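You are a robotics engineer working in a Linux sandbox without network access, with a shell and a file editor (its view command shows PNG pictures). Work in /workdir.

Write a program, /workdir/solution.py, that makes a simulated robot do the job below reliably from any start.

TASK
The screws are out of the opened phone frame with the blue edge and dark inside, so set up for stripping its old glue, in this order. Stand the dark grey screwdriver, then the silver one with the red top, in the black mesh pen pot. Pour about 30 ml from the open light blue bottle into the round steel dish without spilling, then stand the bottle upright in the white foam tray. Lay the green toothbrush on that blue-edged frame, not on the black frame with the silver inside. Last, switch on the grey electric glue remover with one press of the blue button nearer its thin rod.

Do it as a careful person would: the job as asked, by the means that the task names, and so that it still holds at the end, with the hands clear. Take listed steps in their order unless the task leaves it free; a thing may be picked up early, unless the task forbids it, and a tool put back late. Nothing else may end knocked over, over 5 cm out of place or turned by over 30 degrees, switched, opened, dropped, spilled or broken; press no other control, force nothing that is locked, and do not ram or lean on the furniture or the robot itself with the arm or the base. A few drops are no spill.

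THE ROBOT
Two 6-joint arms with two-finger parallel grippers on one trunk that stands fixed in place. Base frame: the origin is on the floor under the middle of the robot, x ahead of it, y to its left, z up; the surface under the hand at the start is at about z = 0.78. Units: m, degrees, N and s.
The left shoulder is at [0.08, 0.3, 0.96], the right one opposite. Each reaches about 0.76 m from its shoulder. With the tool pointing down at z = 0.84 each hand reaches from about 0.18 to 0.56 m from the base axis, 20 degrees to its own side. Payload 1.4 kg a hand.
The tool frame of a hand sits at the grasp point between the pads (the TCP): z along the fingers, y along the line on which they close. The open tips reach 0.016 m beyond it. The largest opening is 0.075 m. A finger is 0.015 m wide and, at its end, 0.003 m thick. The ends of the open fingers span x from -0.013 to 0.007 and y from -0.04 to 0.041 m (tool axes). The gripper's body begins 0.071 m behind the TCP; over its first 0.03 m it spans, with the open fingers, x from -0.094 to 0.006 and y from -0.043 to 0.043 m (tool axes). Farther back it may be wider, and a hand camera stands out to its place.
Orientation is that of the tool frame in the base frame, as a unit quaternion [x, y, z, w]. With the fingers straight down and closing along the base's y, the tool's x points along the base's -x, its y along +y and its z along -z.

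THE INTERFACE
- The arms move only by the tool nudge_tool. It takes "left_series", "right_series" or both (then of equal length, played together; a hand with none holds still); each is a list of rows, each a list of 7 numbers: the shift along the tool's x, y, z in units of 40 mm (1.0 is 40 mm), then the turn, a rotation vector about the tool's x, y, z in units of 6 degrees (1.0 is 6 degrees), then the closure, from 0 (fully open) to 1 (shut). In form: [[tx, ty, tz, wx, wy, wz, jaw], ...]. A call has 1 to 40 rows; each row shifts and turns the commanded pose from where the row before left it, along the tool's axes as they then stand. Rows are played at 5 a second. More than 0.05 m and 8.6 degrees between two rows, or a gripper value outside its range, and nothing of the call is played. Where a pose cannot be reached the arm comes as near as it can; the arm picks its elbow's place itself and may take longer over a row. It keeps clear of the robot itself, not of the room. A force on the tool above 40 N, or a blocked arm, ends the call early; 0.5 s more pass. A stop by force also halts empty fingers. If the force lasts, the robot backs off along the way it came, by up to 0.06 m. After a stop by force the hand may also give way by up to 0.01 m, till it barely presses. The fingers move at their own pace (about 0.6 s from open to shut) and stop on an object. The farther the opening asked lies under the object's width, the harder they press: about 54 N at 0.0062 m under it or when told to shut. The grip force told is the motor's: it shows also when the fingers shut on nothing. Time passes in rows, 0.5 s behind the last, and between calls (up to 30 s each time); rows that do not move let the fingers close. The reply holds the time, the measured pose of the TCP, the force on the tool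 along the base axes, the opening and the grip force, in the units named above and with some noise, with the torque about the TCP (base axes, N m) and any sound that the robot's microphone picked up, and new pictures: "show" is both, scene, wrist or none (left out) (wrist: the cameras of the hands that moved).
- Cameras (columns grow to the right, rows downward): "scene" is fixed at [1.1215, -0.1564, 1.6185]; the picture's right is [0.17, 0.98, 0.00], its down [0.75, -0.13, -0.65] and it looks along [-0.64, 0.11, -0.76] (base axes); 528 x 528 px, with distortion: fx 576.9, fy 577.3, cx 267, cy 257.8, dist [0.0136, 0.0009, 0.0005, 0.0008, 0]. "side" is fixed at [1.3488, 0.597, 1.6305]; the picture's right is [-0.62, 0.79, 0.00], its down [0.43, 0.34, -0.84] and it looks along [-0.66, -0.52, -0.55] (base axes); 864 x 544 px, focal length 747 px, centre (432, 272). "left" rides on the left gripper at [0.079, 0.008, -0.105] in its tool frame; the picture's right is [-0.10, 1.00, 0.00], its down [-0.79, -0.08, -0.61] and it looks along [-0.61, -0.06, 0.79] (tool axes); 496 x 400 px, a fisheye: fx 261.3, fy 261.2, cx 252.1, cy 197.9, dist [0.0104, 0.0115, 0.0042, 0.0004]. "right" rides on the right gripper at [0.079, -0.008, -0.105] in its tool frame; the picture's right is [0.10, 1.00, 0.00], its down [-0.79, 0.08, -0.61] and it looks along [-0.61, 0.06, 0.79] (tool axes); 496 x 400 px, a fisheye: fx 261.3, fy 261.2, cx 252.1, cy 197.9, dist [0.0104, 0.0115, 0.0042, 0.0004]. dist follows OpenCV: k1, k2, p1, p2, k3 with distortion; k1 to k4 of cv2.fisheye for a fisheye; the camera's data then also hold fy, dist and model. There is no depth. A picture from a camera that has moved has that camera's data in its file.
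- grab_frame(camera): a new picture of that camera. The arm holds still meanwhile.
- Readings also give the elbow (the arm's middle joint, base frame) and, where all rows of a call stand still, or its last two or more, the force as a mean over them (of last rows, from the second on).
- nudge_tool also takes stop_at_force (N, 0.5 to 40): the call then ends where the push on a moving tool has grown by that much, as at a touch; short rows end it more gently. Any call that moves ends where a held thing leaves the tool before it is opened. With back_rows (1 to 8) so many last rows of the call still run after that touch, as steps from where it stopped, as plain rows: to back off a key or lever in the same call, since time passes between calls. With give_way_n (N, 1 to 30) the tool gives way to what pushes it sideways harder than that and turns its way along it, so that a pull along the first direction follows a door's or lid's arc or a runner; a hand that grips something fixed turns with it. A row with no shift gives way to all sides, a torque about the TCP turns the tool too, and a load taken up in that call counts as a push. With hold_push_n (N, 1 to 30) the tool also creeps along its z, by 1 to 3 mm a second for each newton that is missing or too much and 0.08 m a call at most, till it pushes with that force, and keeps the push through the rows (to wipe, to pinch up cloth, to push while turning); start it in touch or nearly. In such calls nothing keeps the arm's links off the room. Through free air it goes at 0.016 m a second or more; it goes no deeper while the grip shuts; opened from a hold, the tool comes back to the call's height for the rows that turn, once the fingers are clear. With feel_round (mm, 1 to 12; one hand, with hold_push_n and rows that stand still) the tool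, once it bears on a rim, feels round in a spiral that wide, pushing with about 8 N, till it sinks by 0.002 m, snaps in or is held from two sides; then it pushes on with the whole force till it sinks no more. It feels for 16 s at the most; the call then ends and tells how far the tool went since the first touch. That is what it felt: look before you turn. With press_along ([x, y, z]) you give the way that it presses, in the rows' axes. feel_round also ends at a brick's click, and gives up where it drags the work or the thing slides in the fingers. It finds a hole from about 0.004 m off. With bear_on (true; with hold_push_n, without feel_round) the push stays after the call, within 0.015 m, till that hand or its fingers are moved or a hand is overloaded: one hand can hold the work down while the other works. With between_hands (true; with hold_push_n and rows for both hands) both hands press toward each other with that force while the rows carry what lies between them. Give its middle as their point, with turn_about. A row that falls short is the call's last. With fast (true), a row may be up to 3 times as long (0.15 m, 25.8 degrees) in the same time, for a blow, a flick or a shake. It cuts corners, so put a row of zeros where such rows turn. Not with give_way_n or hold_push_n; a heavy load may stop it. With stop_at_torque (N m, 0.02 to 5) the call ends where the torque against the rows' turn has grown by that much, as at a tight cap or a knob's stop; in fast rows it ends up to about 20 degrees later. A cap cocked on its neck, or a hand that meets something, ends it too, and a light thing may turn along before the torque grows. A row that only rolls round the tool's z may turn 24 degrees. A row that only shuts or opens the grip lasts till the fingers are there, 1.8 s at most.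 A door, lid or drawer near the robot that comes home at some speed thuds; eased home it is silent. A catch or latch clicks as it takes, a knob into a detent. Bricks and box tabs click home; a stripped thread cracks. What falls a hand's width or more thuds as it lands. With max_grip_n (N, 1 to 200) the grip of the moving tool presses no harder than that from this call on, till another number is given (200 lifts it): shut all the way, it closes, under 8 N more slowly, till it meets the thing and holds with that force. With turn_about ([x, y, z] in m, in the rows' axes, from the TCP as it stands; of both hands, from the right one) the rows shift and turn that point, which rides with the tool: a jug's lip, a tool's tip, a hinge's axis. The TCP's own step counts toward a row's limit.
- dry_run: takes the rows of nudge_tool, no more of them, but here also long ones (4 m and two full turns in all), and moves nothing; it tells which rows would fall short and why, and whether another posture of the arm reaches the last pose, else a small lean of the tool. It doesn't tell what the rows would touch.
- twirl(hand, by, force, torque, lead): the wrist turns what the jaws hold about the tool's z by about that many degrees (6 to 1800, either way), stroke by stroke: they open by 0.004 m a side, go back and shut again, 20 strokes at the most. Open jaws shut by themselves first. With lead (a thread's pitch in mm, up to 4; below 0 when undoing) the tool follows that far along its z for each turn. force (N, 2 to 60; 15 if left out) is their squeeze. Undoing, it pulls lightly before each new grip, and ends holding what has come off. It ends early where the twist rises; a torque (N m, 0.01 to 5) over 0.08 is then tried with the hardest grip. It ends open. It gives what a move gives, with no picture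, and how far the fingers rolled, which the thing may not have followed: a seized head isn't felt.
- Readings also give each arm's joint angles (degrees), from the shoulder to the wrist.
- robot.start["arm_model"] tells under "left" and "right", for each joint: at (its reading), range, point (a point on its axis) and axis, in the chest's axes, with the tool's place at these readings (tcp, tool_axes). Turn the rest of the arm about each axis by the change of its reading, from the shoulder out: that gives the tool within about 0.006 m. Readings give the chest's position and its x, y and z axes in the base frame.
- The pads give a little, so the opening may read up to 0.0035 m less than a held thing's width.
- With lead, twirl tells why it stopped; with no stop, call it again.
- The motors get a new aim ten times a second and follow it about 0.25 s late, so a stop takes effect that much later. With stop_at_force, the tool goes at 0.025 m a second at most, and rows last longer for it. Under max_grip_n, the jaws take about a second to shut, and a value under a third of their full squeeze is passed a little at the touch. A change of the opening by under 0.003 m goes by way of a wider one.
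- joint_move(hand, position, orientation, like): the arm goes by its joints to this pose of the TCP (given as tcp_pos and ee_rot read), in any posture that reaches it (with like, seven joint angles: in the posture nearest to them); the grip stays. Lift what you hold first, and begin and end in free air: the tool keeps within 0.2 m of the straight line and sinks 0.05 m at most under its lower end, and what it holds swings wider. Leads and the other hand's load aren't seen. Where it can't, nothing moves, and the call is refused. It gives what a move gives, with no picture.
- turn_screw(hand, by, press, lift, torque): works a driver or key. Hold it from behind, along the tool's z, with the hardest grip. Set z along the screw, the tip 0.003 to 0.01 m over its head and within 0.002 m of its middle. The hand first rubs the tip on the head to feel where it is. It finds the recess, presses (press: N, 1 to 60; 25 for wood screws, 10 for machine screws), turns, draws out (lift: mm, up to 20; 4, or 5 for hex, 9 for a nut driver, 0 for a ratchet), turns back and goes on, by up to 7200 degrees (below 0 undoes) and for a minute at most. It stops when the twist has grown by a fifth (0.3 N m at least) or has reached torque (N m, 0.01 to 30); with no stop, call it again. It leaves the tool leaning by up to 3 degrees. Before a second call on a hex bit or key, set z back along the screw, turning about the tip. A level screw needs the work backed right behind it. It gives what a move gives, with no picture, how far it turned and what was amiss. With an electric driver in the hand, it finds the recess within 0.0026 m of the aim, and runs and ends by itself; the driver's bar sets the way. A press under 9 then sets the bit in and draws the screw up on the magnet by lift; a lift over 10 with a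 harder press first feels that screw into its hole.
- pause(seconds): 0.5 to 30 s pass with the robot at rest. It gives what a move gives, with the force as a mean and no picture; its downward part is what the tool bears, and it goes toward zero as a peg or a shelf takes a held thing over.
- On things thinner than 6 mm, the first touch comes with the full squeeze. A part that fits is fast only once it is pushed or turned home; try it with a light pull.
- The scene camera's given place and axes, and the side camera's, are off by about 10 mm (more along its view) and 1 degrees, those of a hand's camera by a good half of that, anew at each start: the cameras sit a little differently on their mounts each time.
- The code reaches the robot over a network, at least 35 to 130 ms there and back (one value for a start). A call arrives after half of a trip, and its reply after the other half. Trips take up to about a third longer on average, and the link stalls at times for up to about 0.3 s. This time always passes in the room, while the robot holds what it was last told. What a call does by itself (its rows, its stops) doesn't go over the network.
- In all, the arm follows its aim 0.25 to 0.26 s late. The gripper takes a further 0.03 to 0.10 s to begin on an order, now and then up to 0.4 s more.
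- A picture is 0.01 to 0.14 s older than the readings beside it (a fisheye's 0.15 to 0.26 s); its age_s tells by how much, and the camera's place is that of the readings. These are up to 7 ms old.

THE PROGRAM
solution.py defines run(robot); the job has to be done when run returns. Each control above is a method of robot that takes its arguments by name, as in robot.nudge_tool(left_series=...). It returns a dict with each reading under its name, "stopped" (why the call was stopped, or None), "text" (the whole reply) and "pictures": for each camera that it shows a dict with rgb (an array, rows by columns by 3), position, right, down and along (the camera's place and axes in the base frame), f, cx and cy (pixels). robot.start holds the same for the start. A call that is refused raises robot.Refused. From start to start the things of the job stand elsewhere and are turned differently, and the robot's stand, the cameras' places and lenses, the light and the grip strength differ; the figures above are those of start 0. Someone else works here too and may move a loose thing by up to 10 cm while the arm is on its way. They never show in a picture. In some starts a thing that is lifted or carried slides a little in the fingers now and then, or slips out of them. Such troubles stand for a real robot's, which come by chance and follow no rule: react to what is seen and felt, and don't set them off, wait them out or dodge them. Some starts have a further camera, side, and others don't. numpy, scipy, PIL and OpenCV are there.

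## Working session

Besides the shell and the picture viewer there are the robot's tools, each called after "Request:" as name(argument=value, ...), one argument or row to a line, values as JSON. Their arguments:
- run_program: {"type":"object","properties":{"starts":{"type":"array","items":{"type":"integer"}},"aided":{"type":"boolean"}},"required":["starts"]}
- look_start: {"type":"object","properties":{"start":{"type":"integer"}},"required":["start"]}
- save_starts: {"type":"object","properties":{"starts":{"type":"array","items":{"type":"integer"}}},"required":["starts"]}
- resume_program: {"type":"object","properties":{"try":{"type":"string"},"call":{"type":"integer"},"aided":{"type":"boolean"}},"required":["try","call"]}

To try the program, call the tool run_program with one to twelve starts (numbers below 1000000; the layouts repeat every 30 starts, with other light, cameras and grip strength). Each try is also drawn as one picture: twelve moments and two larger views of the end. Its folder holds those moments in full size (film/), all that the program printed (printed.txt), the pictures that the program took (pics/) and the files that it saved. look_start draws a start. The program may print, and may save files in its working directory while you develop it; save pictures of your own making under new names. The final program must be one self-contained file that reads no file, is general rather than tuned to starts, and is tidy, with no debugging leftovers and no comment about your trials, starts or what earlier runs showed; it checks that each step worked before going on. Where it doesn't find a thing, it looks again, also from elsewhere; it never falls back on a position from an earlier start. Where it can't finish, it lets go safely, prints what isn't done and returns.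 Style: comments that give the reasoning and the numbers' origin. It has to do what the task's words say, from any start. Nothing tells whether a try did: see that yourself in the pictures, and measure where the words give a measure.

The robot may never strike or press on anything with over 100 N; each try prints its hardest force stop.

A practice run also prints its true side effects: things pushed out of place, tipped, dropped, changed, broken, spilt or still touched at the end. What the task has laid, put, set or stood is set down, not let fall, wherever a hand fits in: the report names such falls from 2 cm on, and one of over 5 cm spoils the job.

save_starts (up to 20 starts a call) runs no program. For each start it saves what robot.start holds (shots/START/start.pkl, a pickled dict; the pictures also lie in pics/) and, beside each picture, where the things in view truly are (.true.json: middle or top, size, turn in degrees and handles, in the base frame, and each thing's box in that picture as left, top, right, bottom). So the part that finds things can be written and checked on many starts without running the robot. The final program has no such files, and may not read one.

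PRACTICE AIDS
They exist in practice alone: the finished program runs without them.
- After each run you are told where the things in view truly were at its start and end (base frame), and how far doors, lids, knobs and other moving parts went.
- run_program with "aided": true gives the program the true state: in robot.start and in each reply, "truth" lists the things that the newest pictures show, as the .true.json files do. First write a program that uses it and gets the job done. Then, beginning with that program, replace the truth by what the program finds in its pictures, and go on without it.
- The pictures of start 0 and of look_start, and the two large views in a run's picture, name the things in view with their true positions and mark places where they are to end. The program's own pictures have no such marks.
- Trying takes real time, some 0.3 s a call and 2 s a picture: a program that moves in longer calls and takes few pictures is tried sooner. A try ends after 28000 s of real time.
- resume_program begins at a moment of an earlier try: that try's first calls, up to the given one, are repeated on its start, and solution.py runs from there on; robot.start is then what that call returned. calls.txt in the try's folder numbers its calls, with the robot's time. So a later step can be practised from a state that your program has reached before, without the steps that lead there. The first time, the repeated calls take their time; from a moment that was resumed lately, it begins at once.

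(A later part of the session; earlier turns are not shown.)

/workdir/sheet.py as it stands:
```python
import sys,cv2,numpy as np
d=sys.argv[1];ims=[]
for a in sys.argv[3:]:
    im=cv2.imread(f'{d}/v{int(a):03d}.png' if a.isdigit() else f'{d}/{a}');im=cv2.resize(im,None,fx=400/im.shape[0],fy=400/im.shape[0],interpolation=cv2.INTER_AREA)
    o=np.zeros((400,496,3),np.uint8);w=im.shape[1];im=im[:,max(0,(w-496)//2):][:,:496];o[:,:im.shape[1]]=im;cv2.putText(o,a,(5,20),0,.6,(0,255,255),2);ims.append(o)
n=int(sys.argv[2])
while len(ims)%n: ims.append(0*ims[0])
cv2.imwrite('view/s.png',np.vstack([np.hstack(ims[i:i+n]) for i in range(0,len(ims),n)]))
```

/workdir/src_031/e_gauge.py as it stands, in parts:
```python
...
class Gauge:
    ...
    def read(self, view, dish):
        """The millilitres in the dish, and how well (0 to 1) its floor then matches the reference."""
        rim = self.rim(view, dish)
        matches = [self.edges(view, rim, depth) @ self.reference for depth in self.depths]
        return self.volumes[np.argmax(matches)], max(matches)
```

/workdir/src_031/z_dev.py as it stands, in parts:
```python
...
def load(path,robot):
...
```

```bash
cd /workdir; cat src/z_dev.py; cat t_slide.py | head -40; ls runs/032_start103 | grep -v "^v" | head -30; grep -n "def bottle_slide" -A32 src/d_sight.py
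```

```text
import pickle, time, traceback, io, sys, glob
JOB=[];FIX=[np.eye(4)]
TRUE={'dark grey screwdriver':'grey precision screwdriver','silver screwdriver':'silver precision screwdriver','green toothbrush':'cleaning toothbrush','light blue bottle':'alcohol bottle','pen pot':'pen pot','steel dish':'steel screw dish','blue-edged phone frame':'blue phone frame','glue remover':'glue remover power button'}
CENTRE={'dark grey screwdriver':[-.0065,0,0],'silver screwdriver':[.0645,0,0],'green toothbrush':[0,0,0],'light blue bottle':[0,0,.061]}
def tie(job):
    pairs=[(job.robot.truth[TRUE[m.name]]['centre'][:2],f[:2,3]) for m,f in job.places.items() if m in(POT,DISH,FRAME,REMOVER,BOTTLE,TOOTHBRUSH) and TRUE[m.name] in job.robot.truth]
    pairs=[p for p in pairs if np.linalg.norm(p[0]-p[1])<.035]
    if len(pairs)>2:
        a,b=np.array(pairs).swapaxes(0,1);A,B=(a-a.mean(0))@[1,1j],(b-b.mean(0))@[1,1j];R=turn('z',np.angle((B*A.conj()).sum()))
        FIX[0]=shift(*b.mean(0))@R@shift(*-a.mean(0));P('   [tie]',show(FIX[0]),(1000*(apply(FIX[0],np.c_[a,0*a[:,0]])[:,:2]-b)).round(0).tolist())
class Rec:
    def __init__(s,robot): s.robot=robot;s.start=robot.start;s.Refused=robot.Refused;s.log=[('start',{},robot.start)];s.truth={};s.held=np.zeros(4);s.base=0;s.see(robot.start)
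    def see(s,r):
        T=[t for t in r.get('truth',None) or [] if 'centre' in t];names=[t['name'] for t in T]
        for t in T:
            if any(w in t['name'] for w in('band','swivel','pick','pin','phone screw','board','battery','leg','rod')) or t['name']=='phone': continue
            o=s.truth.setdefault(t['name'],t);held=None
            if JOB:
                for arm in JOB[0].arms.values():
                    if arm.thing and TRUE[arm.thing.name]==t['name']: held=arm
            if held and held.side+'_tcp_pos' in r:
                tool=JOB[0].survey.correct(held.side,pose(Rotation.from_quat(r[held.side+'_ee_rot']).as_matrix(),r[held.side+'_tcp_pos']))
                th=tool@held.hold;c=apply(FIX[0],np.array([t['centre']]))[0];mid=CENTRE[held.thing.name]
                e=1000*(apply(inverse(tool),c[None])[0]-apply(held.hold,np.array([mid]))[0])
                tilt=np.degrees(np.arccos(th[2,2])) if held.thing is BOTTLE else np.degrees(np.arcsin(abs(th[2,0])))
                now=np.r_[e,t.get('tilt',0)-tilt]
                if abs(now-s.held).max()>2.5 or 'pictures' in r and r['pictures']: P('   [held]',s.base+len(s.log)-1,'err',e.round(0),'tilt',t.get('tilt'),'%.1f'%tilt,'w',r[held.side+'_grip_width']);s.held=now
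                s.truth[t['name']]=t
            elif not held and np.linalg.norm(np.subtract(o['centre'],t['centre']))>.004:
                P('   [truth]',t['name'],o['centre'],'->',t['centre'],t.get('yaw'),t.get('tilt'),'call',s.base+len(s.log)-1);s.truth[t['name']]=t
    def __getattr__(s,n):
        def f(**k):
            r=getattr(s.robot,n)(**k);s.log.append((n,k,{a:b for a,b in r.items() if a not in('pictures','text')}));s.see(r)
            if r.get('stopped') or any('sound' in key or 'heard' in key for key in r): P('   [call %d]'%(s.base+len(s.log)-1),r.get('stopped'),{key:v for key,v in r.items() if 'sound' in key or 'heard' in key})
            return r
        return f
    def save(s): pickle.dump(s.log,open('log.pkl','wb'))
np.set_printoptions(suppress=True,precision=3,linewidth=200)
F=open('out.txt','w');NV=[0];REC=[None]
def P(*a): print(*a,file=F,flush=True)
def show(a):
    if isinstance(a,Model): return a.name
    if isinstance(a,View):
        NV[0]+=1;cv2.imwrite('v%03d.png'%NV[0],a.lens['rgb'][...,::-1]);pickle.dump((a.camera,a.lens,a.told_tool,a.tool,a.frame,REC[0] and len(REC[0].log)-1),open('v%03d.pkl'%NV[0],'wb'));return '<v%03d %s>'%(NV[0],a.camera)
    if isinstance(a,list) and a and isinstance(a[0],View): return ' '.join(map(show,a))
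    if isinstance(a,np.ndarray) and a.shape==(4,4): return '(%.1f %.1f %.1f |%.0f)'%(*(1000*a[:3,3]),np.degrees(heading(a)))
    if isinstance(a,(float,np.floating)): return '%.4f'%a
    return str(a)
import resource
RSS=lambda:resource.getrusage(resource.RUSAGE_SELF).ru_maxrss//1000
T0=time.time()
def note(*a): P('%4d %4.0f %4.0f'%(REC[0].base+len(REC[0].log)-1,time.process_time(),time.time()-T0) if REC[0] else '',*map(show,a))
def _view(t):
    cam,lens,tt,tool,frame,wob,us=t;v=View(cam,lens);v.told_tool,v.tool,v.frame,v.wobble=tt,tool,frame,wob;v.usable=us.astype(np.float32);v.tones[...,3]=v.usable;return v
class Pk(pickle.Pickler):
    def persistent_id(s,o):
        if isinstance(o,Rec): return 'robot'
        if isinstance(o,Model): return [k for k,v in globals().items() if v is o][0]
        if (isinstance(o,type) or o is _view) and globals().get(o.__name__) is o and o.__module__==Rec.__module__: return o.__name__
    def reducer_override(s,o):
        if type(o) is View: return _view,((o.camera,o.lens,o.told_tool,o.tool,o.frame,o.wobble,o.usable.astype(np.uint8)),)
        return NotImplemented
def load(path,robot):
    class Un(pickle.Unpickler):
        def persistent_load(s,k): return robot if k=='robot' else globals()[k]
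    n,job=Un(open(path,'rb')).load()
    if robot is not None: robot.base=n
    S=job.survey
    for arm in job.arms.values():
        arm.rest=shift(0.27, arm.chain.base[1], BENCH + 0.33) @ turn("y", -0.6) @ DOWN;arm.carry(arm.thing,arm.hold)
    if not hasattr(S,'recent'): S.recent=[];S.sightings={(S.views[v],m):r for (v,m),r in S.sightings.items()}
    return job
def check(job,name):
    if name in '01': return
    if not JOB: JOB.append(job);tie(job)
    n=job.robot.base+len(job.robot.log)-1;Pk(open('ck_%s.pkl'%name,'wb')).dump((n,job));P('== checkpoint',name,'call',n,'rss',RSS())
exp=run
def run(robot):
    robot=REC[0]=Rec(robot)
    try: exp(robot)
    except Exception: P(traceback.format_exc()); print('EXC')
    finally: P('== end rss',RSS());robot.save()
import sys,pickle,numpy as np
from scipy.spatial.transform import Rotation as R
np.set_printoptions(suppress=True,precision=1,linewidth=200)
for d in sys.argv[1:]:
    log=pickle.load(open(d+'/log.pkl','rb'));print('==',d)
    last={};t0={}
    for i,(n,k,r) in enumerate(log):
        for s in('left','right'):
            w=r.get(s+'_grip_width');f=r.get(s+'_grip_force')
            if w is None: continue
            if f>20 and w>.003:
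                if s not in last: t0[s]=r['time'];print(' hold',s,i,'w',w,'f',f,'t %.0f'%r['time'])
                elif abs(w-last[s][0])>.00005 or abs(f-last[s][1])>3:
                    Y=R.from_quat(r[s+'_ee_rot']).as_matrix()[2]
                    print('    change',i,'w',last[s][0],w,'f',last[s][1],f,'after %.0f..%.0f s'%(last[s][2]-t0[s],r['time']-t0[s]),'rows',len(k.get(s+'_series',[])),'up in tool',Y)
                last[s]=w,f,r['time']
            elif s in last: print('    end after %.0f'%(r['time']-t0[s]),w);del last[s]
calls.txt
ck_2.pkl
ck_3.pkl
ck_4.pkl
ck_5.pkl
ck_6.pkl
ck_7.pkl
film
film.png
log.pkl
out.txt
pics
printed.txt
solution.py
```

```bash
cd /workdir; grep -h " hover " runs/02[5-9]*/out.txt runs/03*/out.txt | awk '{n=$5" "$6; d=$(NF-2); print n, d}' | sort | awk '{k=$1" "$2; a[k]=a[k]" "$3} END{for(k in a) print k, a[k]}' | cut -c1-900
```

```text
silver screwdriver  0.0005 0.0007 0.0008 0.0008 0.0009 0.0009 0.0010 0.0011 0.0011 0.0011 0.0012 0.0013 0.0013 0.0013 0.0013 0.0014 0.0015 0.0015 0.0016 0.0017 0.0018 0.0018 0.0018 0.0018 0.0019 0.0019 0.0019 0.0020 0.0020 0.0020 0.0021 0.0021 0.0022 0.0023 0.0025 0.0025 0.0025 0.0025 0.0026 0.0026 0.0026 0.0026 0.0026 0.0026 0.0027 0.0032 0.0032 0.0032 0.0033 0.0034 0.0034 0.0037 0.0050
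dark grey  0.0001 0.0008 0.0008 0.0009 0.0010 0.0010 0.0010 0.0011 0.0011 0.0011 0.0012 0.0012 0.0016 0.0016 0.0016 0.0017 0.0017 0.0018 0.0018 0.0019 0.0022 0.0024 0.0026 0.0027 0.0027 0.0027 0.0028 0.0030 0.0030 0.0031 0.0032 0.0033 0.0033 0.0034 0.0035 0.0035 0.0036 0.0036 0.0036 0.0037 0.0041 0.0044 0.0045 0.0045 0.0046 0.0047 0.0048 0.0049 0.0049 0.0050 0.0052 0.0052 0.0052 0.0053 0.0053 0.0054 0.0054 0.0055 0.0055 0.0056 0.0058 0.0059 0.0059 0.0060 0.0061 0.0065 0.0069 0.0072 0.0073 0.0074 0.0074 0.0076 0.0078 0.0082 0.0128 0.0164
green toothbrush  0.0016 0.0016 0.0017 0.0018 0.0019 0.0021 0.0022 0.0023 0.0024 0.0027 0.0027 0.0028 0.0028 0.0029 0.0029 0.0030 0.0030 0.0031 0.0031 0.0033 0.0033 0.0033 0.0033 0.0034 0.0035 0.0035 0.0036 0.0036 0.0038 0.0039 0.0042 0.0044 0.0045 0.0045 0.0045 0.0046 0.0047 0.0048 0.0049 0.0051 0.0051 0.0051 0.0056 0.0058 0.0086
light blue  0.0004 0.0004 0.0007 0.0007 0.0018 0.0019 0.0021 0.0022 0.0024 0.0026 0.0027 0.0027 0.0028 0.0029 0.0029 0.0031 0.0032 0.0032 0.0033 0.0034 0.0035 0.0035 0.0035 0.0036 0.0038 0.0040 0.0042 0.0043 0.0044 0.0045 0.0046 0.0046 0.0047 0.0048 0.0050 0.0052 0.0052 0.0055 0.0055 0.0056 0.0058 0.0058 0.0058 0.0063 0.0065 0.0066 0.0072 0.0074 0.0079 0.0080 0.0083 0.0093 0.0096 0.0097 0.0101 0.0115 0.0116 0.0117 0.0129 0.0137 0.0143 0.0144 0.0162 0.0168 0.0173 0.0201 0.0206
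glue remover  0.0003 0.0003 0.0004 0.0006 0.0006 0.0006 0.0007 0.0007 0.0008 0.0009 0.0009 0.0011 0.0011 0.0011 0.0011 0.0012 0.0013 0.0014 0.0014 0.0014 0.0014 0.0014 0.0015 0.0015 0.0015 0.0016 0.0016 0.0017 0.0017 0.0017 0.0017 0.0018 0.0018 0.0018 0.0019 0.0019 0.0019 0.0019 0.0020 0.0020 0.0021 0.0021 0.0025 0.0031 0.0035 0.0046
```

```bash
cd /workdir; cat src/d_sight.py
```

```text
# ---------------------------------------------------------------------------
# Finding things: each is a set of coloured patches in space, fitted to all pictures at once
# ---------------------------------------------------------------------------

def spots(xs, ys, z):
    """Sample points as rows of x, y, z and a sideways shift, which only round outlines need."""
    return np.stack(combinations(xs, ys, z, 0.0), 1)


def ring(radii, z, x=0.0, count=24):
    angle, radius = combinations(np.arange(count) * 2 * np.pi / count, radii)
    return np.stack(np.broadcast_arrays(x + radius * np.cos(angle), radius * np.sin(angle), z, 0.0), 1)


def border(x, y, z):
    along = np.linspace(-0.9, 0.9, 9)
    return np.vstack([spots(x * along, [-y, y], z), spots([-x, x], y * along[::2], z)])


def flanks(xs, aside):
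    """Points on both sides of the x axis, as it is seen."""
    return np.stack(combinations(xs, 0.0, 0.0, [-aside, aside]), 1)


def skirt(points):
    """Points beside a rim. From one side the thing's wall hides them, so its foot may stand in."""
    return np.array([points, points * [1, 1, 0, 1]])


def opposite(points):
    """Points round the end of an upright thing. It hides half of them, so those across from them may stand in."""
    return np.array([points, points * [-1, -1, 1, 1]]) + [0, 0, 0, 1e-6]   # which makes them an outline


def lathe(axis, places, radii):
    """Points just inside and just outside the outline of a round part, from wherever it is seen."""
    along = np.linspace(places[0], places[-1], 3 + int((places[-1] - places[0]) / 0.007))
    radius = np.interp(along, places, radii)
    centres = along[:, None] * np.eye(3)[axis]
    inner = np.maximum(radius - 0.0015, 0)
    return [np.vstack([np.c_[centres, sign * aside] for aside in asides for sign in (-1, 1)])
            for asides in ((inner, 0.35 * inner), (radius + 0.0015, radius + 0.0035))]


def rod(axis, places, radii):
    """Balls that fill a round thing."""
    along = np.linspace(places[0], places[-1], 2 + int((places[-1] - places[0]) / 0.008))
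    return balls(along[:, None] * np.eye(3)[axis], np.interp(along, places, radii))


class Model:
    """A kind of thing. Its look is made of patches that have a colour (+1) or must not have it (-1).

    The first patch surrounds the model's origin, or the point `level` above it; the search starts
    there and tries so many `turns`. A thing to be carried has a `shape`, and a tall one a `tube`.
    It is best seen from the two `slants` (radians off the vertical).
    """

    def __init__(self, name, patches, level=0.007, rest=np.eye(4), axis=0, turns=1,
                 shape=np.zeros((1, 4)), tube=None, spills=False, slants=(0.0, 0.6)):
        self.name, self.patches, self.level, self.axis, self.turns = name, patches, level, axis, turns
        self.shape, self.tube, self.spills, self.slants = shape, tube, spills, slants
        self.rest = shift(z=BENCH) @ rest   # its pose when it rests on the bench at the base's origin

    def lying(self, x, y, yaw):
        return shift(x, y) @ turn("z", yaw) @ self.rest

    def rate(self, patch, frames, views):
        """How well one patch fits, from 0 to 1, for each of these poses of the thing."""
        points, shade, sign = patch
        layers, points = len(points) if points.ndim == 3 else 1, points.reshape(-1, 4)
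        centres = apply(frames, points[:, :3]).astype(np.float32)
        total = weights = 0
        for view in views:
            where, worth = centres, view.detail(frames[:, :3, 3])
            if points[:, 3].any():   # an outline is only good when it is seen from the side
                across = np.cross(frames[:, :3, self.axis], unit(frames[:, :3, 3] - view.eye))
                where = centres + (points[:, 3:] * unit(across)[:, None]).astype(np.float32)
                worth = worth * (1.0 if isinstance(view, TopView) else (across ** 2).sum(1))
            seen = view.sample(view.tones, where)
            seen = seen.reshape(len(frames), layers, -1, 4)
            weight = seen[..., 3].min(1) * worth[:, None]
            total = total + (weight * (sign * (likeness(seen, shade) - 0.5)).max(1)).sum(1)
            weights = weights + weight.sum(1)
        return 0.5 + total / (weights + 0.01 * weight.shape[1])   # what no picture shows is undecided

    def score(self, frames, views):
        """The harmonic mean over the patches, which one bad patch pulls down."""
        return 1 / np.mean([1 / (0.1 + self.rate(patch, frames, views)) for patch in self.patches], 0) - 0.1

    def fit(self, posed, guess, spread, views, rounds=7):
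        """Improve the numbers from which `posed` makes a pose, by trying random ones near the best."""
        random, spread = np.random.default_rng(0), np.array(spread, float)
        first, scale = guess, spread + 1e-9
        for _ in range(rounds):
            trials = guess + spread * random.normal(size=(50 * len(spread), len(spread)))
            # What the pictures leave open stays as it was guessed.
            cost = 0.004 * np.square((trials - first) / scale).sum(1) - self.score(posed(*trials.T), views)
            elite = trials[np.argsort(cost)[:5 * len(spread)]]
            guess, spread = elite.mean(0), 0.3 * spread + 0.8 * elite.std(0)
        return self.score(posed(*guess)[None], views)[0], guess

    def sift(self, cells, views, top, budget):
        """Rows of x, y, turn and cost for the promising poses on these cells; each patch weeds out more.

        The top view is enough for flat things. It smears the tall, round ones, but those need no turns.
        """
        cell, yaw = combinations(np.arange(len(cells)), np.arange(self.turns) * 2 * np.pi / self.turns)
        guesses, flat = np.c_[cells[cell, :2], yaw, 0 * yaw], self.turns > 1
        views, least = ([top], 0.2) if flat else (views, 0.45)
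        for points, shade, sign in self.patches:
            if flat:
                points = points.reshape(-1, 4)
                points = points[abs(points[:, 2] + self.rest[2, 3] - top.grid[0, 0, 2]) < 0.013]
            if len(points) and len(guesses):
                # While there are many guesses, some of the points will do. An odd stride takes both sides.
                stride = int(points.size * len(guesses) * len(views) / budget) | 1
                rate = self.rate((points[..., ::stride, :], shade, sign), self.lying(*guesses.T[:3]), views)
                guesses[:, 3] += 1 / (0.1 + rate)
                guesses = guesses[rate > least]
        return guesses

    def candidates(self, views, top):
        """The most promising places and turns that differ from each other."""
        cells = top.grid[::2, ::2][(top.on_bench & (likeness(top.tones, self.patches[0][1]) > 0.3))[::2, ::2]]
        parts = 1 + len(cells) * self.turns // 20000   # which keeps the memory small
        budget = (6e6 if self.turns > 1 else 12e6) / parts
        guesses = np.vstack([self.sift(cells[k::parts], views, top, budget) for k in range(parts)])
        guesses = guesses[np.argsort(guesses[:, 3]), :3]
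        distinct = []
        while len(guesses) and len(distinct) < 8:
            distinct.append(guesses[0])
            guesses = guesses[(np.linalg.norm(guesses[:, :2] - guesses[0, :2], axis=1) > 0.02)
                              | (np.cos(guesses[:, 2] - guesses[0, 2]) < 0.5)]
        return distinct

    def refit(self, frame, views, spread=0.002, rounds=7):
        """The best score and resting pose near this one."""
        place = frame[:3, 3]
        views = sorted(views, key=lambda view: -view.detail(place) * view.sample(view.usable, place[None])[0])[:6]
        spread = [spread, spread, 12 * spread] if self.turns > 1 else [2 * spread, 2 * spread, 0]
        score, guess = self.fit(self.lying, np.r_[place[:2], heading(frame)], spread, views, rounds)
        return score, self.lying(*guess)

    def find(self, views, top):
        """Scores and poses at which the thing may be resting on the bench, the best first."""
        rough = [self.refit(self.lying(*guess), views, 0.004, 3) for guess in self.candidates(views, top)]
        rough.sort(key=lambda fit: -fit[0])
        return sorted((self.refit(frame, views) for _, frame in rough[:3]), key=lambda fit: -fit[0])


class TopView(View):
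    """The bench as from straight above, sharp at one height: the median of each cell's best views."""

    CELL = 0.0015

    def __init__(self, views, level, low, high):
        self.grid = plan_grid(*(np.arange(low[k], high[k], self.CELL) for k in (0, 1)), BENCH + level)
        self.frame = shift(x=2.0, z=1000.0)   # a hair toward the scene camera, so that outlines agree with it
        self.tones = np.concatenate([self.median(views, strip) for strip in np.array_split(self.grid, 16)])
        ground = cv2.erode(self.shows(GROUND).astype(np.uint8), np.ones((9, 9)))
        self.on_bench = np.zeros(ground.shape, np.uint8)
        if ground.any():
            cv2.fillConvexPoly(self.on_bench, cv2.convexHull(cv2.findNonZero(ground)), 1)
        self.on_bench = cv2.dilate(self.on_bench, np.ones((31, 31))) > 0

    @staticmethod
    def median(views, cells):
        seen = np.array([view.sample(view.tones, cells.astype(np.float32)) for view in views])
        weights = seen[..., 3] * [view.detail(cells) for view in views]
        seen = np.take_along_axis(seen, np.argsort(-weights, 0)[:5, ..., None], 0)
        count = (seen[..., 3] > 0.99).sum(0)
        seen = np.sort(np.where(seen[..., 3:] > 0.99, seen, 9), 0)
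        tones = np.take_along_axis(seen, np.maximum(count - 1, 0)[None, ..., None] // 2, 0)[0]
        tones[..., 3] = count > 0
        return tones

    def pixels(self, points):
        return ((points - self.grid[0, 0]) / self.CELL)[..., 1::-1]

    def detail(self, points):
        return np.ones(points.shape[:-1])


def round_part(axis, places, radii, shade, stout=1.0):
    """The two patches of a round part: its colour inside its outline, and not just outside."""
    inside, outside = lathe(axis, places, radii)
    return [(inside, shade, 1), (outside * [1, 1, 1, stout], shade, -1)]


def tip_surround(x):
    """Bare ground on both sides of a screwdriver's bit, which ends at x, and beyond it."""
    return (np.vstack([spots(x - np.array([0, 0.006, 0.012, 0.018]), [-0.005, 0.005], 0.004),
                       spots(x + np.array([0.004, 0.007]), 0, 0)]) * [1, 1, 0, 1], GROUND, 1)


# All sizes are measured in close pictures of the things. The screwdrivers' x runs toward the tip,
# and their wide caps tilt them by 2 degrees.
GREY_DRIVER = Model("dark grey screwdriver", [
    *round_part(0, [-0.023, 0.023, 0.031], [0.0062, 0.0062, 0.003], DARK), tip_surround(0.053),
    *round_part(0, [-0.052, -0.026], [0.0045, 0.0045], DARK), (flanks(np.linspace(-0.02, 0.03, 6), 0.011), GROUND, 1),
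    (flanks([-0.064, -0.06, -0.056], 0.0068), DARK, 1),
    (spots(np.linspace(0.035, 0.05, 5), 0, 0), GROUND, -1)], rest=shift(z=0.0068) @ turn("y", 0.035), turns=90,
    shape=rod(0, [-0.06, -0.05, 0.023, 0.034, 0.053], [0.009, 0.006, 0.006, 0.002, 0.002]))
SILVER_DRIVER = Model("silver screwdriver", [
    (flanks([-0.003, 0, 0.003], 0.0058), RED, 1), *round_part(0, [0.009, 0.062], [0.0047, 0.0047], SILVER),
    tip_surround(0.133), *round_part(0, [0.064, 0.07, 0.091, 0.103], [0.0047, 0.0057, 0.0057, 0.003], SILVER),
    (flanks([-0.008, 0.008], 0.0065), RED, -1),
    (spots(np.linspace(0.108, 0.13, 6), 0, 0), GROUND, -1)], rest=shift(z=0.0085) @ turn("y", 0.035), turns=90,
    shape=rod(0, [0.0, 0.01, 0.095, 0.106, 0.133], [0.0075, 0.005, 0.006, 0.002, 0.002]))
# The toothbrush is 11 mm thick one way and 15 mm the other, and may lie either way.
TOOTHBRUSH = Model("green toothbrush", [
    *round_part(0, [-0.029, 0.0, 0.025], [0.0055, 0.006, 0.0045], GREEN, 1.25),
    *round_part(0, [-0.074, -0.033], [0.0055, 0.0055], DARK, 1.2),
    (lathe(0, [-0.09, -0.078], [0.004, 0.0055])[0], GREEN, 1),
    (spots(np.linspace(0.03, 0.05, 5), 0, 0), GREEN, 1)], rest=shift(z=0.006), turns=90,
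    shape=rod(0, [-0.09, 0.09], [0.008, 0.008]))
POT = Model("pen pot", [
    (ring([0.015, 0.036], 0.003), DARK, 1), (skirt(ring([0.0425, 0.046], 0.098)), DARK, -1),
    (ring(0.039, 0.096, count=48), DARK, 1), (ring([0.0425, 0.045], 0.099), DARK, -1),
    (skirt(ring(0.05, 0.098)), GROUND, 1)], tube=(0.04, 0.098, 0.003))
# The bottle's label covers one side from 62 mm up. Its neck is black inside. Seen from steeply
# above, its sides mirror the bench.
BOTTLE = Model("light blue bottle", [
    (np.stack(combinations(0.0, 0.0, np.linspace(0.008, 0.048, 9), [-0.0145, 0.0145]), 1), LIGHT_BLUE, 1),
    (lathe(2, [0.01, 0.088], [0.0183, 0.0183])[1], LIGHT_BLUE, -1), (ring(0.01, 0.016, count=8), LIGHT_BLUE, 1),
    (ring([0.003, 0.007], 0.118, count=12), LIGHT_BLUE + BLACK, 1),
    (opposite(ring(0.012, 0.122)), LIGHT_BLUE + BLACK, -1),
    (opposite(ring(0.022, 0.0)), LIGHT_BLUE, -1)], 0.028, axis=2, spills=True, slants=(0.7, 0.85),
    shape=rod(2, [0.012, 0.09, 0.108, 0.116], [0.019, 0.019, 0.011, 0.011]), tube=(0.019, 0.123, 0.019))
DISH = Model("steel dish", [
    (ring([0.008, 0.02], 0.015), SILVER, 1), (ring([0.039, 0.043], 0.025), STEEL, 1),
    (skirt(ring(0.047, 0.025)), STEEL, -1), (skirt(ring([0.049, 0.055], 0.025)), GROUND, 1)], 0.028,
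    tube=(0.046, 0.025, 0.046))
TRAY = Model("white foam tray", [
    *((spots(xs, [-0.025, 0, 0.025], 0.005), WHITE, 1) for xs in ([-0.04, 0, 0.04], [-0.072, -0.06], [0.06, 0.072])),
    (border(0.087, 0.043, 0.014), SILVER, 1), (skirt(border(0.092, 0.048, 0.014)), SILVER, -1),
    (skirt(border(0.097, 0.053, 0.014)), GROUND, 1)], turns=60)
FRAME = Model("blue-edged phone frame", [
    (spots(np.linspace(-0.035, 0.034, 6), [-0.02, 0, 0.02], 0.005), DARK, 1),
    (spots(np.linspace(-0.06, 0.06, 13), [-0.0305, 0.0305], 0.007), SILVER, 1),
    (spots(0.041, np.linspace(-0.024, 0.024, 9), 0.006), SILVER, 1),
    (spots([-0.056, -0.05, 0.049, 0.053], [-0.015, 0, 0.015], 0.005), DARK, 1),
    (border(0.085, 0.042, 0.008), GROUND, 1)], turns=90)
# Its origin lies under the power button; the rod points along x and the other button is 42 mm back.
REMOVER = Model("glue remover", [
    (ring(0.0035, 0.028, count=12), BLUE, 1), (ring(0.0035, 0.028, -0.042, 12), BLUE, 1),
    (np.vstack([ring(radius, 0.028, x, 8) for x in (0, -0.042) for radius in (0.008, 0.011)]), BLUE, -1),
    (spots([-0.072, -0.066, -0.06, -0.054], [-0.006, 0, 0.006], 0.026), STEEL, 1),
    (spots([0.035, 0.045, 0.055], [-0.006, 0.006], 0.014), GROUND, 1),
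    (spots(np.linspace(0.025, 0.08, 12), 0, 0.014), GROUND, -1)], 0.028, turns=72)
THINGS = [GREY_DRIVER, SILVER_DRIVER, TOOTHBRUSH, POT, BOTTLE, DISH, TRAY, FRAME, REMOVER]


def face(radii, x):
    """Rings on a screwdriver's end."""
    return ring(radii, x, count=16)[:, [2, 0, 1, 3]]


# The same things as they look in their places. In the pot, the caps' faces show: the grey driver's
# is light with a dark edge, and the silver one's is red. Both have a dark cross in the middle.
POTTED = {
    GREY_DRIVER: Model(GREY_DRIVER.name, [
        (face([0.004, 0.005], -0.066), CAP, 1), (face(0.009, -0.065), CAP, -1),
        (spots(np.linspace(-0.045, 0.02, 12), 0, 0), DARK, 1)]),
    SILVER_DRIVER: Model(SILVER_DRIVER.name, [
        (face([0.0045, 0.006], -0.004), CRIMSON, 1), (face(0.0105, -0.001), CRIMSON, -1)])}
LAID_BRUSH = Model(TOOTHBRUSH.name, [TOOTHBRUSH.patches[k] for k in (0, 1, 2, 4, 5)], rest=shift(z=0.017), turns=90)
STOOD_BOTTLE = Model(BOTTLE.name, BOTTLE.patches, 0.028, shift(z=0.004), axis=2, slants=BOTTLE.slants)
# The remover from just above its power button, where its rear end can be out of sight.
BUTTONS = Model(REMOVER.name, REMOVER.patches[:3] + REMOVER.patches[4:], 0.028, turns=72)
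```

```bash
cd /workdir; cat t_hov2.py; cat off.py; python3 sheet.py runs/032_start104 3 64 71 78
```

```text
import re,glob,numpy as np
for name in ('dark grey screwdriver','silver screwdriver','green toothbrush'):
  rows=[]
  for d in sorted(glob.glob('runs/02[5-8]_start*')):
    L=open(d+'/out.txt').read().split('\n')
    for i,l in enumerate(L):
        m=re.search(r'locate %s (\S+) \((\S+) (\S+) \S+ \|(\S+)\)'%name,l)
        if m: loc=np.array([m[2],m[3]],float);hd=np.radians(float(m[4]))
        m=re.search(r'hover %s (\S+) \((\S+) (\S+) '%name,l)
        if m: hov=np.array([m[2],m[3]],float)
        m=re.search(r'down %s (\S+) \((\S+) (\S+) \S+ \|(\S+)\)'%name,l)
        if m:
            a=np.radians(float(m[4]));u=np.array([np.cos(a),np.sin(a)])
            h=[x for x in L[i:i+6] if '[held]' in x]
            if h:
                e=np.array(re.search(r'\[(.*?)\] tilt',h[0].split('err ')[1])[1].split(),float)
                al=(hov-loc)@u;cor=al*(1-3/max(abs(al),3))
                rows.append((al,e[0],e[0]+cor,e[0]+cor-al,e[2]))
  r=np.array(rows);print(name,len(r),'hover-loc, truth-used, truth-loc, truth-hover, z');print(np.median(r,0).round(1),np.sqrt((r**2).mean(0)).round(1));print(r[abs(r[:,0])>4].round(1).tolist())
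"""offline: from off import * ; ck(path) -> job ; replay(dir, tail) runs the tail's exp on the recorded log"""
import rp,sys,os,pickle,traceback,numpy as np
G={'__name__':'offline'}
rp.code(G);os.makedirs('/tmp/off',exist_ok=True);os.chdir('/tmp/off')
exec(compile(open('/workdir/src/z_dev.py').read(),'z_dev','exec'),G);G['F']=sys.stdout;os.chdir('/workdir')
_show=G['show']
G['show']=lambda a:'<view>' if isinstance(a,G['View']) else _show(a)
G['check']=lambda *a:None
globals().update({k:v for k,v in G.items() if not k.startswith('__')})
def ck(path): return G['load'](path,None)
def V(d,n): return rp.mk(pickle.load(open(f'{d}/v{n:03d}.pkl','rb')),G)
def replay(d,tail):
    """returns the locals of every frame at the end"""
    exec(compile(open(f'/workdir/src/{tail}.py').read(),tail,'exec'),G)
    r=G['REC'][0]=G['Rec'](rp.Replay(d))
    try: G['exp'](r)
    except BaseException as e:
        print('stopped:',repr(e));tb=e.__traceback__;out={}
        while tb: out[tb.tb_frame.f_code.co_name]=tb.tb_frame.f_locals;tb=tb.tb_next
        return out
```

View /workdir/view/s.png

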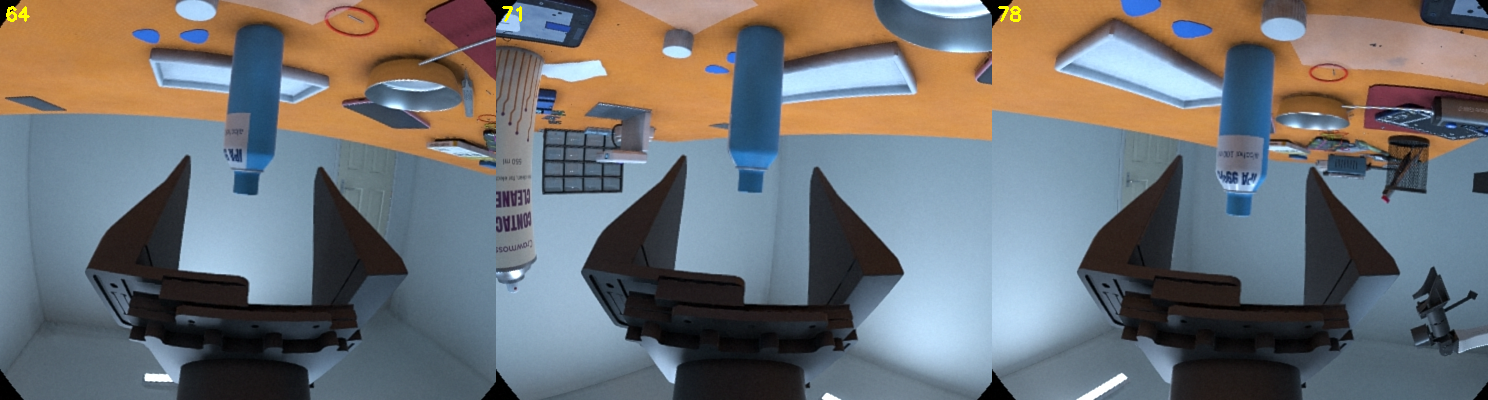

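```bash
cd /workdir; cat > t_hov3.py <<'E'
import re,glob,pickle,numpy as np
for name in ('dark grey screwdriver','silver screwdriver','green toothbrush','light blue bottle'):
  rows=[]
  for d in sorted(glob.glob('runs/02[6-9]_start*')+glob.glob('runs/03*_start*')):
    try: L=open(d+'/out.txt').read().split('\n')
    except: continue
    moved=False
    for i,l in enumerate(L):
        m=re.search(r'locate %s (\S+) \((\S+) (\S+) \S+ \|(\S+)\)'%name,l)
        if m: loc=np.array([m[2],m[3]],float);moved=False
        if '[truth]' in l and {'dark':'grey prec','silv':'silver prec','gree':'toothbrush','ligh':'alcohol bottle'}[name[:4]] in l: moved=l
        m=re.search(r'hover %s (\S+) \((\S+) (\S+) .*\) (\S+) <v(\d+)'%name,l)
        if m:
            hov=np.array([m[2],m[3]],float)
            tool=pickle.load(open(f'{d}/v{m[5]}.pkl','rb'))[3]
            y=tool[:2,1];dv=hov-loc;lat=dv@y;al=dv@[-y[1],y[0]]
            nxt=[x for x in L[i:i+12] if '[truth]' in x and {'dark':'grey prec','silv':'silver prec','gree':'toothbrush','ligh':'alcohol bottle'}[name[:4]] in x]
            rows.append((float(m[1]),lat,al,float(m[4])*1000,bool(moved) or bool(nxt)))
            if float(m[4])>.012 or float(m[1])<.7 or moved or nxt: print('  ',d,name,m[1],'lat %.1f along %.1f drift %s'%(lat,al,m[4]),(moved or (nxt or [''])[0])[10:100])
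  r=np.array(rows,float);g=r[(r[:,4]==0)&(r[:,0]>.6)];print(name,len(r),'max lat %.1f max along %.1f'%(abs(g[:,1]).max(),abs(g[:,2]).max()))
E
python3 t_hov3.py; grep -n "def bottle_slide" -A36 src/*.py | cut -d- -f3- | cut -c1-140
```

```text
   runs/027_start19 dark grey screwdriver 0.2101 lat 0.1 along -1.1 drift 0.0011  grey precision screwdriver [0.396, 0.235, 0.787] -> [0.396, 0.248, 0.787] 5.0 49 call 50
   runs/029_start53 dark grey screwdriver 0.9280 lat -1.1 along -4.0 drift 0.0041  grey precision screwdriver [0.4, 0.245, 0.787] -> [0.399, 0.241, 0.787] 18.0 10 call 57
   runs/032_start101 dark grey screwdriver 0.8213 lat 4.4 along -12.0 drift 0.0128 
dark grey screwdriver 61 max lat 4.4 max along 12.0
   runs/027_start15 silver screwdriver 0.9457 lat 2.5 along -1.7 drift 0.0037  silver precision screwdriver [0.528, -0.158, 0.786] -> [0.528, -0.162, 0.786] 166.0 16 ca
   runs/027_start2 silver screwdriver 0.9681 lat 1.2 along -3.0 drift 0.0032  silver precision screwdriver [0.486, 0.312, 0.786] -> [0.488, 0.308, 0.786] -149.0 10 cal
   runs/028_start35 silver screwdriver 0.9719 lat -0.1 along 0.3 drift 0.0005  silver precision screwdriver [0.486, 0.312, 0.786] -> [0.487, 0.308, 0.786] -149.0 16 cal
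   runs/028_start41 silver screwdriver 0.9728 lat -1.3 along -3.2 drift 0.0034  silver precision screwdriver [0.486, 0.312, 0.786] -> [0.487, 0.308, 0.786] -149.0 4 call
   runs/028_start43 silver screwdriver 0.9735 lat 0.8 along 0.3 drift 0.0011  silver precision screwdriver [0.436, 0.362, 0.786] -> [0.437, 0.358, 0.787] -148.0 4 call
   runs/029_start58 silver screwdriver 0.9709 lat 0.7 along 0.0 drift 0.0008  silver precision screwdriver [0.486, 0.362, 0.786] -> [0.487, 0.358, 0.786] -149.0 7 call
   runs/030_start60 silver screwdriver 0.9727 lat 1.3 along -0.4 drift 0.0014  silver precision screwdriver [0.486, 0.262, 0.786] -> [0.488, 0.258, 0.787] -148.0 6 call
   runs/030_start67 silver screwdriver 0.9732 lat -0.9 along -1.4 drift 0.0018  silver precision screwdriver [0.486, 0.262, 0.786] -> [0.488, 0.258, 0.787] -149.0 8 call
   runs/030_start87 silver screwdriver 0.9714 lat 0.1 along 0.5 drift 0.0007  silver precision screwdriver [0.486, 0.312, 0.786] -> [0.488, 0.308, 0.787] -148.0 11 cal
   runs/032_start101 silver screwdriver 0.9678 lat 0.5 along -0.6 drift 0.0009  silver precision screwdriver [0.486, 0.312, 0.786] -> [0.487, 0.308, 0.786] -148.0 11 cal
   runs/032_start104 silver screwdriver 0.9757 lat 0.1 along -1.6 drift 0.0016  silver precision screwdriver [0.486, 0.262, 0.786] -> [0.488, 0.258, 0.786] -148.0 10 cal
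   runs/032_start91 silver screwdriver 0.9702 lat 1.0 along -0.1 drift 0.0011  silver precision screwdriver [0.486, 0.312, 0.786] -> [0.487, 0.308, 0.787] -148.0 8 call
silver screwdriver 45 max lat 2.3 max along 5.0
   runs/027_start2 green toothbrush 0.9498 lat -0.5 along -3.3 drift 0.0034  cleaning toothbrush [0.528, 0.218, 0.786] -> [0.525, 0.214, 0.786] -55.0 0 call 254
   runs/027_start22 green toothbrush 0.9442 lat -0.1 along -4.5 drift 0.0045  cleaning toothbrush [0.528, 0.218, 0.786] -> [0.525, 0.214, 0.786] -53.0 1 call 400
   runs/027_start29 green toothbrush 0.9454 lat -0.9 along -4.0 drift 0.0042  cleaning toothbrush [0.528, 0.218, 0.786] -> [0.525, 0.215, 0.786] -55.0 3 call 253
   runs/027_start9 green toothbrush 0.9447 lat -1.1 along -3.3 drift 0.0036  cleaning toothbrush [0.528, 0.218, 0.786] -> [0.525, 0.215, 0.786] -53.0 1 call 285
   runs/028_start30 green toothbrush 0.9302 lat -0.1 along -1.7 drift 0.0016  cleaning toothbrush [0.528, 0.168, 0.786] -> [0.525, 0.164, 0.786] -54.0 2 call 640
   runs/028_start31 green toothbrush 0.9536 lat -0.1 along -2.7 drift 0.0027  cleaning toothbrush [0.528, 0.218, 0.786] -> [0.523, 0.214, 0.786] -54.0 1 call 318
   runs/028_start35 green toothbrush 0.9547 lat -1.3 along -4.9 drift 0.0051  cleaning toothbrush [0.528, 0.218, 0.786] -> [0.525, 0.214, 0.786] -54.0 2 call 350
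   runs/028_start36 green toothbrush 0.9417 lat 1.6 along -0.8 drift 0.0021  cleaning toothbrush [0.528, 0.168, 0.786] -> [0.525, 0.165, 0.786] -54.0 3 call 501
   runs/028_start41 green toothbrush 0.9512 lat -1.0 along -4.9 drift 0.0051  cleaning toothbrush [0.528, 0.218, 0.786] -> [0.525, 0.214, 0.786] -54.0 0 call 262
   runs/028_start42 green toothbrush 0.9645 lat -0.6 along -1.4 drift 0.0018  cleaning toothbrush [0.528, 0.268, 0.786] -> [0.525, 0.265, 0.786] -54.0 4 call 269
   runs/028_start44 green toothbrush 0.9450 lat -3.2 along -3.5 drift 0.0048  cleaning toothbrush [0.528, 0.168, 0.786] -> [0.525, 0.165, 0.786] -55.0 0 call 456
   runs/029_start45 green toothbrush 0.9648 lat 2.6 along -1.2 drift 0.0031  cleaning toothbrush [0.492, -0.255, 0.786] -> [0.487, -0.254, 0.786] -99.0 3 call 636
   runs/029_start46 green toothbrush 0.9455 lat -1.6 along -2.4 drift 0.0031  cleaning toothbrush [0.528, 0.218, 0.786] -> [0.524, 0.215, 0.786] -54.0 1 call 451
   runs/029_start51 green toothbrush 0.9687 lat -0.1 along -2.8 drift 0.0029  cleaning toothbrush [0.478, 0.268, 0.786] -> [0.474, 0.265, 0.786] -54.0 3 call 337
   runs/029_start53 green toothbrush 0.9661 lat -2.6 along -3.8 drift 0.0047  cleaning toothbrush [0.528, 0.268, 0.786] -> [0.523, 0.264, 0.786] -54.0 3 call 382
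   runs/029_start54 green toothbrush 0.9511 lat -1.0 along -4.4 drift 0.0045  cleaning toothbrush [0.528, 0.218, 0.786] -> [0.523, 0.214, 0.786] -53.0 2 call 324
   runs/029_start55 green toothbrush 0.9576 lat -1.4 along -3.2 drift 0.0035  cleaning toothbrush [0.528, 0.218, 0.786] -> [0.524, 0.215, 0.786] -54.0 2 call 428
   runs/029_start57 green toothbrush 0.9492 lat -0.1 along -2.5 drift 0.0024  cleaning toothbrush [0.528, 0.218, 0.786] -> [0.525, 0.215, 0.786] -55.0 0 call 379
   runs/029_start58 green toothbrush 0.9657 lat -0.4 along -2.1 drift 0.0022  cleaning toothbrush [0.528, 0.268, 0.786] -> [0.525, 0.264, 0.786] -54.0 6 call 297
   runs/030_start45 green toothbrush 0.9676 lat 2.5 along -2.4 drift 0.0036  cleaning toothbrush [0.492, -0.255, 0.786] -> [0.484, -0.254, 0.786] -98.0 2 call 358
   runs/030_start53 green toothbrush 0.9665 lat -2.0 along -3.1 drift 0.0038  cleaning toothbrush [0.528, 0.268, 0.786] -> [0.524, 0.265, 0.786] -54.0 1 call 242
   runs/030_start62 green toothbrush 0.9245 lat -1.1 along -3.0 drift 0.0033  cleaning toothbrush [0.528, 0.218, 0.786] -> [0.525, 0.215, 0.786] -55.0 1 call 251
   runs/030_start67 green toothbrush 0.9317 lat -1.0 along -2.3 drift 0.0028  cleaning toothbrush [0.528, 0.168, 0.786] -> [0.523, 0.162, 0.786] -56.0 1 call 463
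   runs/030_start69 green toothbrush 0.9555 lat -1.2 along -3.3 drift 0.0035  cleaning toothbrush [0.528, 0.218, 0.786] -> [0.524, 0.215, 0.786] -54.0 2 call 267
   runs/030_start80 green toothbrush 0.9352 lat -0.5 along -3.1 drift 0.0033  cleaning toothbrush [0.528, 0.218, 0.786] -> [0.525, 0.214, 0.786] -55.0 0 call 295
   runs/030_start87 green toothbrush 0.9363 lat -1.4 along -2.2 drift 0.0027  cleaning toothbrush [0.528, 0.218, 0.786] -> [0.523, 0.212, 0.786] -54.0 6 call 248
   runs/032_start103 green toothbrush 0.9636 lat -0.8 along -2.6 drift 0.0028  cleaning toothbrush [0.478, 0.268, 0.786] -> [0.473, 0.264, 0.786] -54.0 0 call 310
   runs/032_start106 green toothbrush 0.9542 lat -0.8 along -3.9 drift 0.0039  cleaning toothbrush [0.528, 0.218, 0.786] -> [0.525, 0.215, 0.786] -55.0 2 call 263
   runs/032_start91 green toothbrush 0.9322 lat 0.5 along -4.4 drift 0.0045  cleaning toothbrush [0.528, 0.218, 0.786] -> [0.524, 0.213, 0.786] -54.0 3 call 276
   runs/032_start95 green toothbrush 0.9505 lat -0.0 along -4.3 drift 0.0044  cleaning toothbrush [0.528, 0.218, 0.786] -> [0.524, 0.215, 0.786] -54.0 6 call 350
   runs/032_start96 green toothbrush 0.9352 lat 0.3 along -3.3 drift 0.0033  cleaning toothbrush [0.528, 0.168, 0.786] -> [0.525, 0.165, 0.786] -58.0 3 call 268
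green toothbrush 37 max lat 3.3 max along 7.1
   runs/027_start27 light blue bottle 0.9648 lat -1.1 along 14.3 drift 0.0143 
   runs/027_start27 light blue bottle 0.8664 lat 1.4 along 14.3 drift 0.0144 
   runs/027_start9 light blue bottle 0.9112 lat -2.0 along 20.5 drift 0.0206 
   runs/028_start30 light blue bottle 0.8814 lat 0.3 along 12.9 drift 0.0129 
   runs/028_start31 light blue bottle 0.8097 lat 2.2 along -16.1 drift 0.0162 
   runs/030_start69 light blue bottle 0.9362 lat -0.8 along 16.8 drift 0.0168 
   runs/030_start80 light blue bottle 0.9690 lat 2.6 along 4.1 drift 0.0048  alcohol bottle [0.631, -0.271, 0.841] -> [0.635, -0.267, 0.842] 60.0 2 call 178
   runs/032_start104 light blue bottle 0.9133 lat -1.5 along 20.1 drift 0.0201 
   runs/032_start104 light blue bottle 0.9021 lat -0.3 along 17.4 drift 0.0173 
   runs/032_start106 light blue bottle 0.9489 lat -1.6 along 13.6 drift 0.0137 
light blue bottle 59 max lat 4.4 max along 20.5
src/e_gauge.py:41:def bottle_slide(view, hold):
    """How the held bottle has slid, by its outline in the hand's camera: along the pads, and turning between them."""
    eye = apply(inverse(view.tool @ hold), view.eye[None])[0]
    toward = unit(eye * [1, 1, 0])
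    across, edges = np.cross(UP, toward), []   # points on the outline, each with the way out
    # The body up to the fingers, then the shoulder and the neck, which show between them.
    for z in np.r_[0.004:inverse(hold)[2, 3] - 0.016:0.002, 0.095:0.104:0.002, 0.108:0.119:0.002]:
        radius = np.interp(z, [0.09, 0.102, 0.105, 0.106], [0.0182, 0.012, 0.0112, 0.0086])
        slope = 0.52 * (0.09 < z < 0.105)
        ahead = (radius - slope * (eye[2] - z)) / (eye @ toward)   # where the line of sight grazes it
        for sign in (-1, 1):
            out = sign * np.sqrt(1 - ahead ** 2) * across + ahead * toward
            edges.append((z * UP + radius * out, unit(out + slope * UP)))
    for z, radius, out, count in ((0.0, 0.0168, -UP, 20), (0.12, 0.0086, UP, 10)):   # the foot and the lip
        half = np.sign((z * UP - eye) @ out) * toward   # the half of the circle that sticks out
        edges += [(z * UP + radius * (np.sin(a) * across + np.cos(a) * half), out) for a in np.linspace(-1, 1, count)]
    points, outs = np.array(edges).swapaxes(0, 1)
    pairs = np.vstack([points - 0.0006 * outs, points + 0.0006 * outs])
    usual = np.array([0.018, 0.014, 0.4, 0.003, 0.05])   # down, outward and turned; then the fingers' play

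    def slides(down, outward, angle):
        along = np.multiply.outer(outward, np.cross([0, 1, 0], hold[:3, 2])) - np.multiply.outer(down, hold[:3, 2])
        return pose(position=along) @ turn("y", angle)

    def cost(numbers):
        wobble = turn(hold[:3, :3] @ toward, numbers[4])
        bottles = view.tool @ shift(y=numbers[3]) @ slides(*numbers[:3]) @ wobble @ hold
        step = np.linalg.norm(np.subtract(*np.split(view.sample(view.smooth, apply(bottles, pairs)), 2, 1)), axis=-1)
        # A step of 40 in colour is a fair edge, and a stronger one counts little more.
        return 0.02 * np.square(numbers.T / usual).sum(1) - (step / (step + 40)).mean(1)

    # Its weight can draw it twice as far down, till the fingers are at its shoulder.
    best = differential_evolution(cost, np.c_[-usual, usual * [2, 1, 1, 1, 1]], strategy="rand1bin", mutation=0.5,
                                  recombination=0.9, popsize=60, tol=0.002, seed=0, polish=False,
                                  updating="deferred", vectorized=True)
    note("slide", -best.fun, slides(*best.x[:3]), np.degrees(best.x[2]))  #D
    # The true outline scores 0.55 or more, and a wrong one under 0.45.
```

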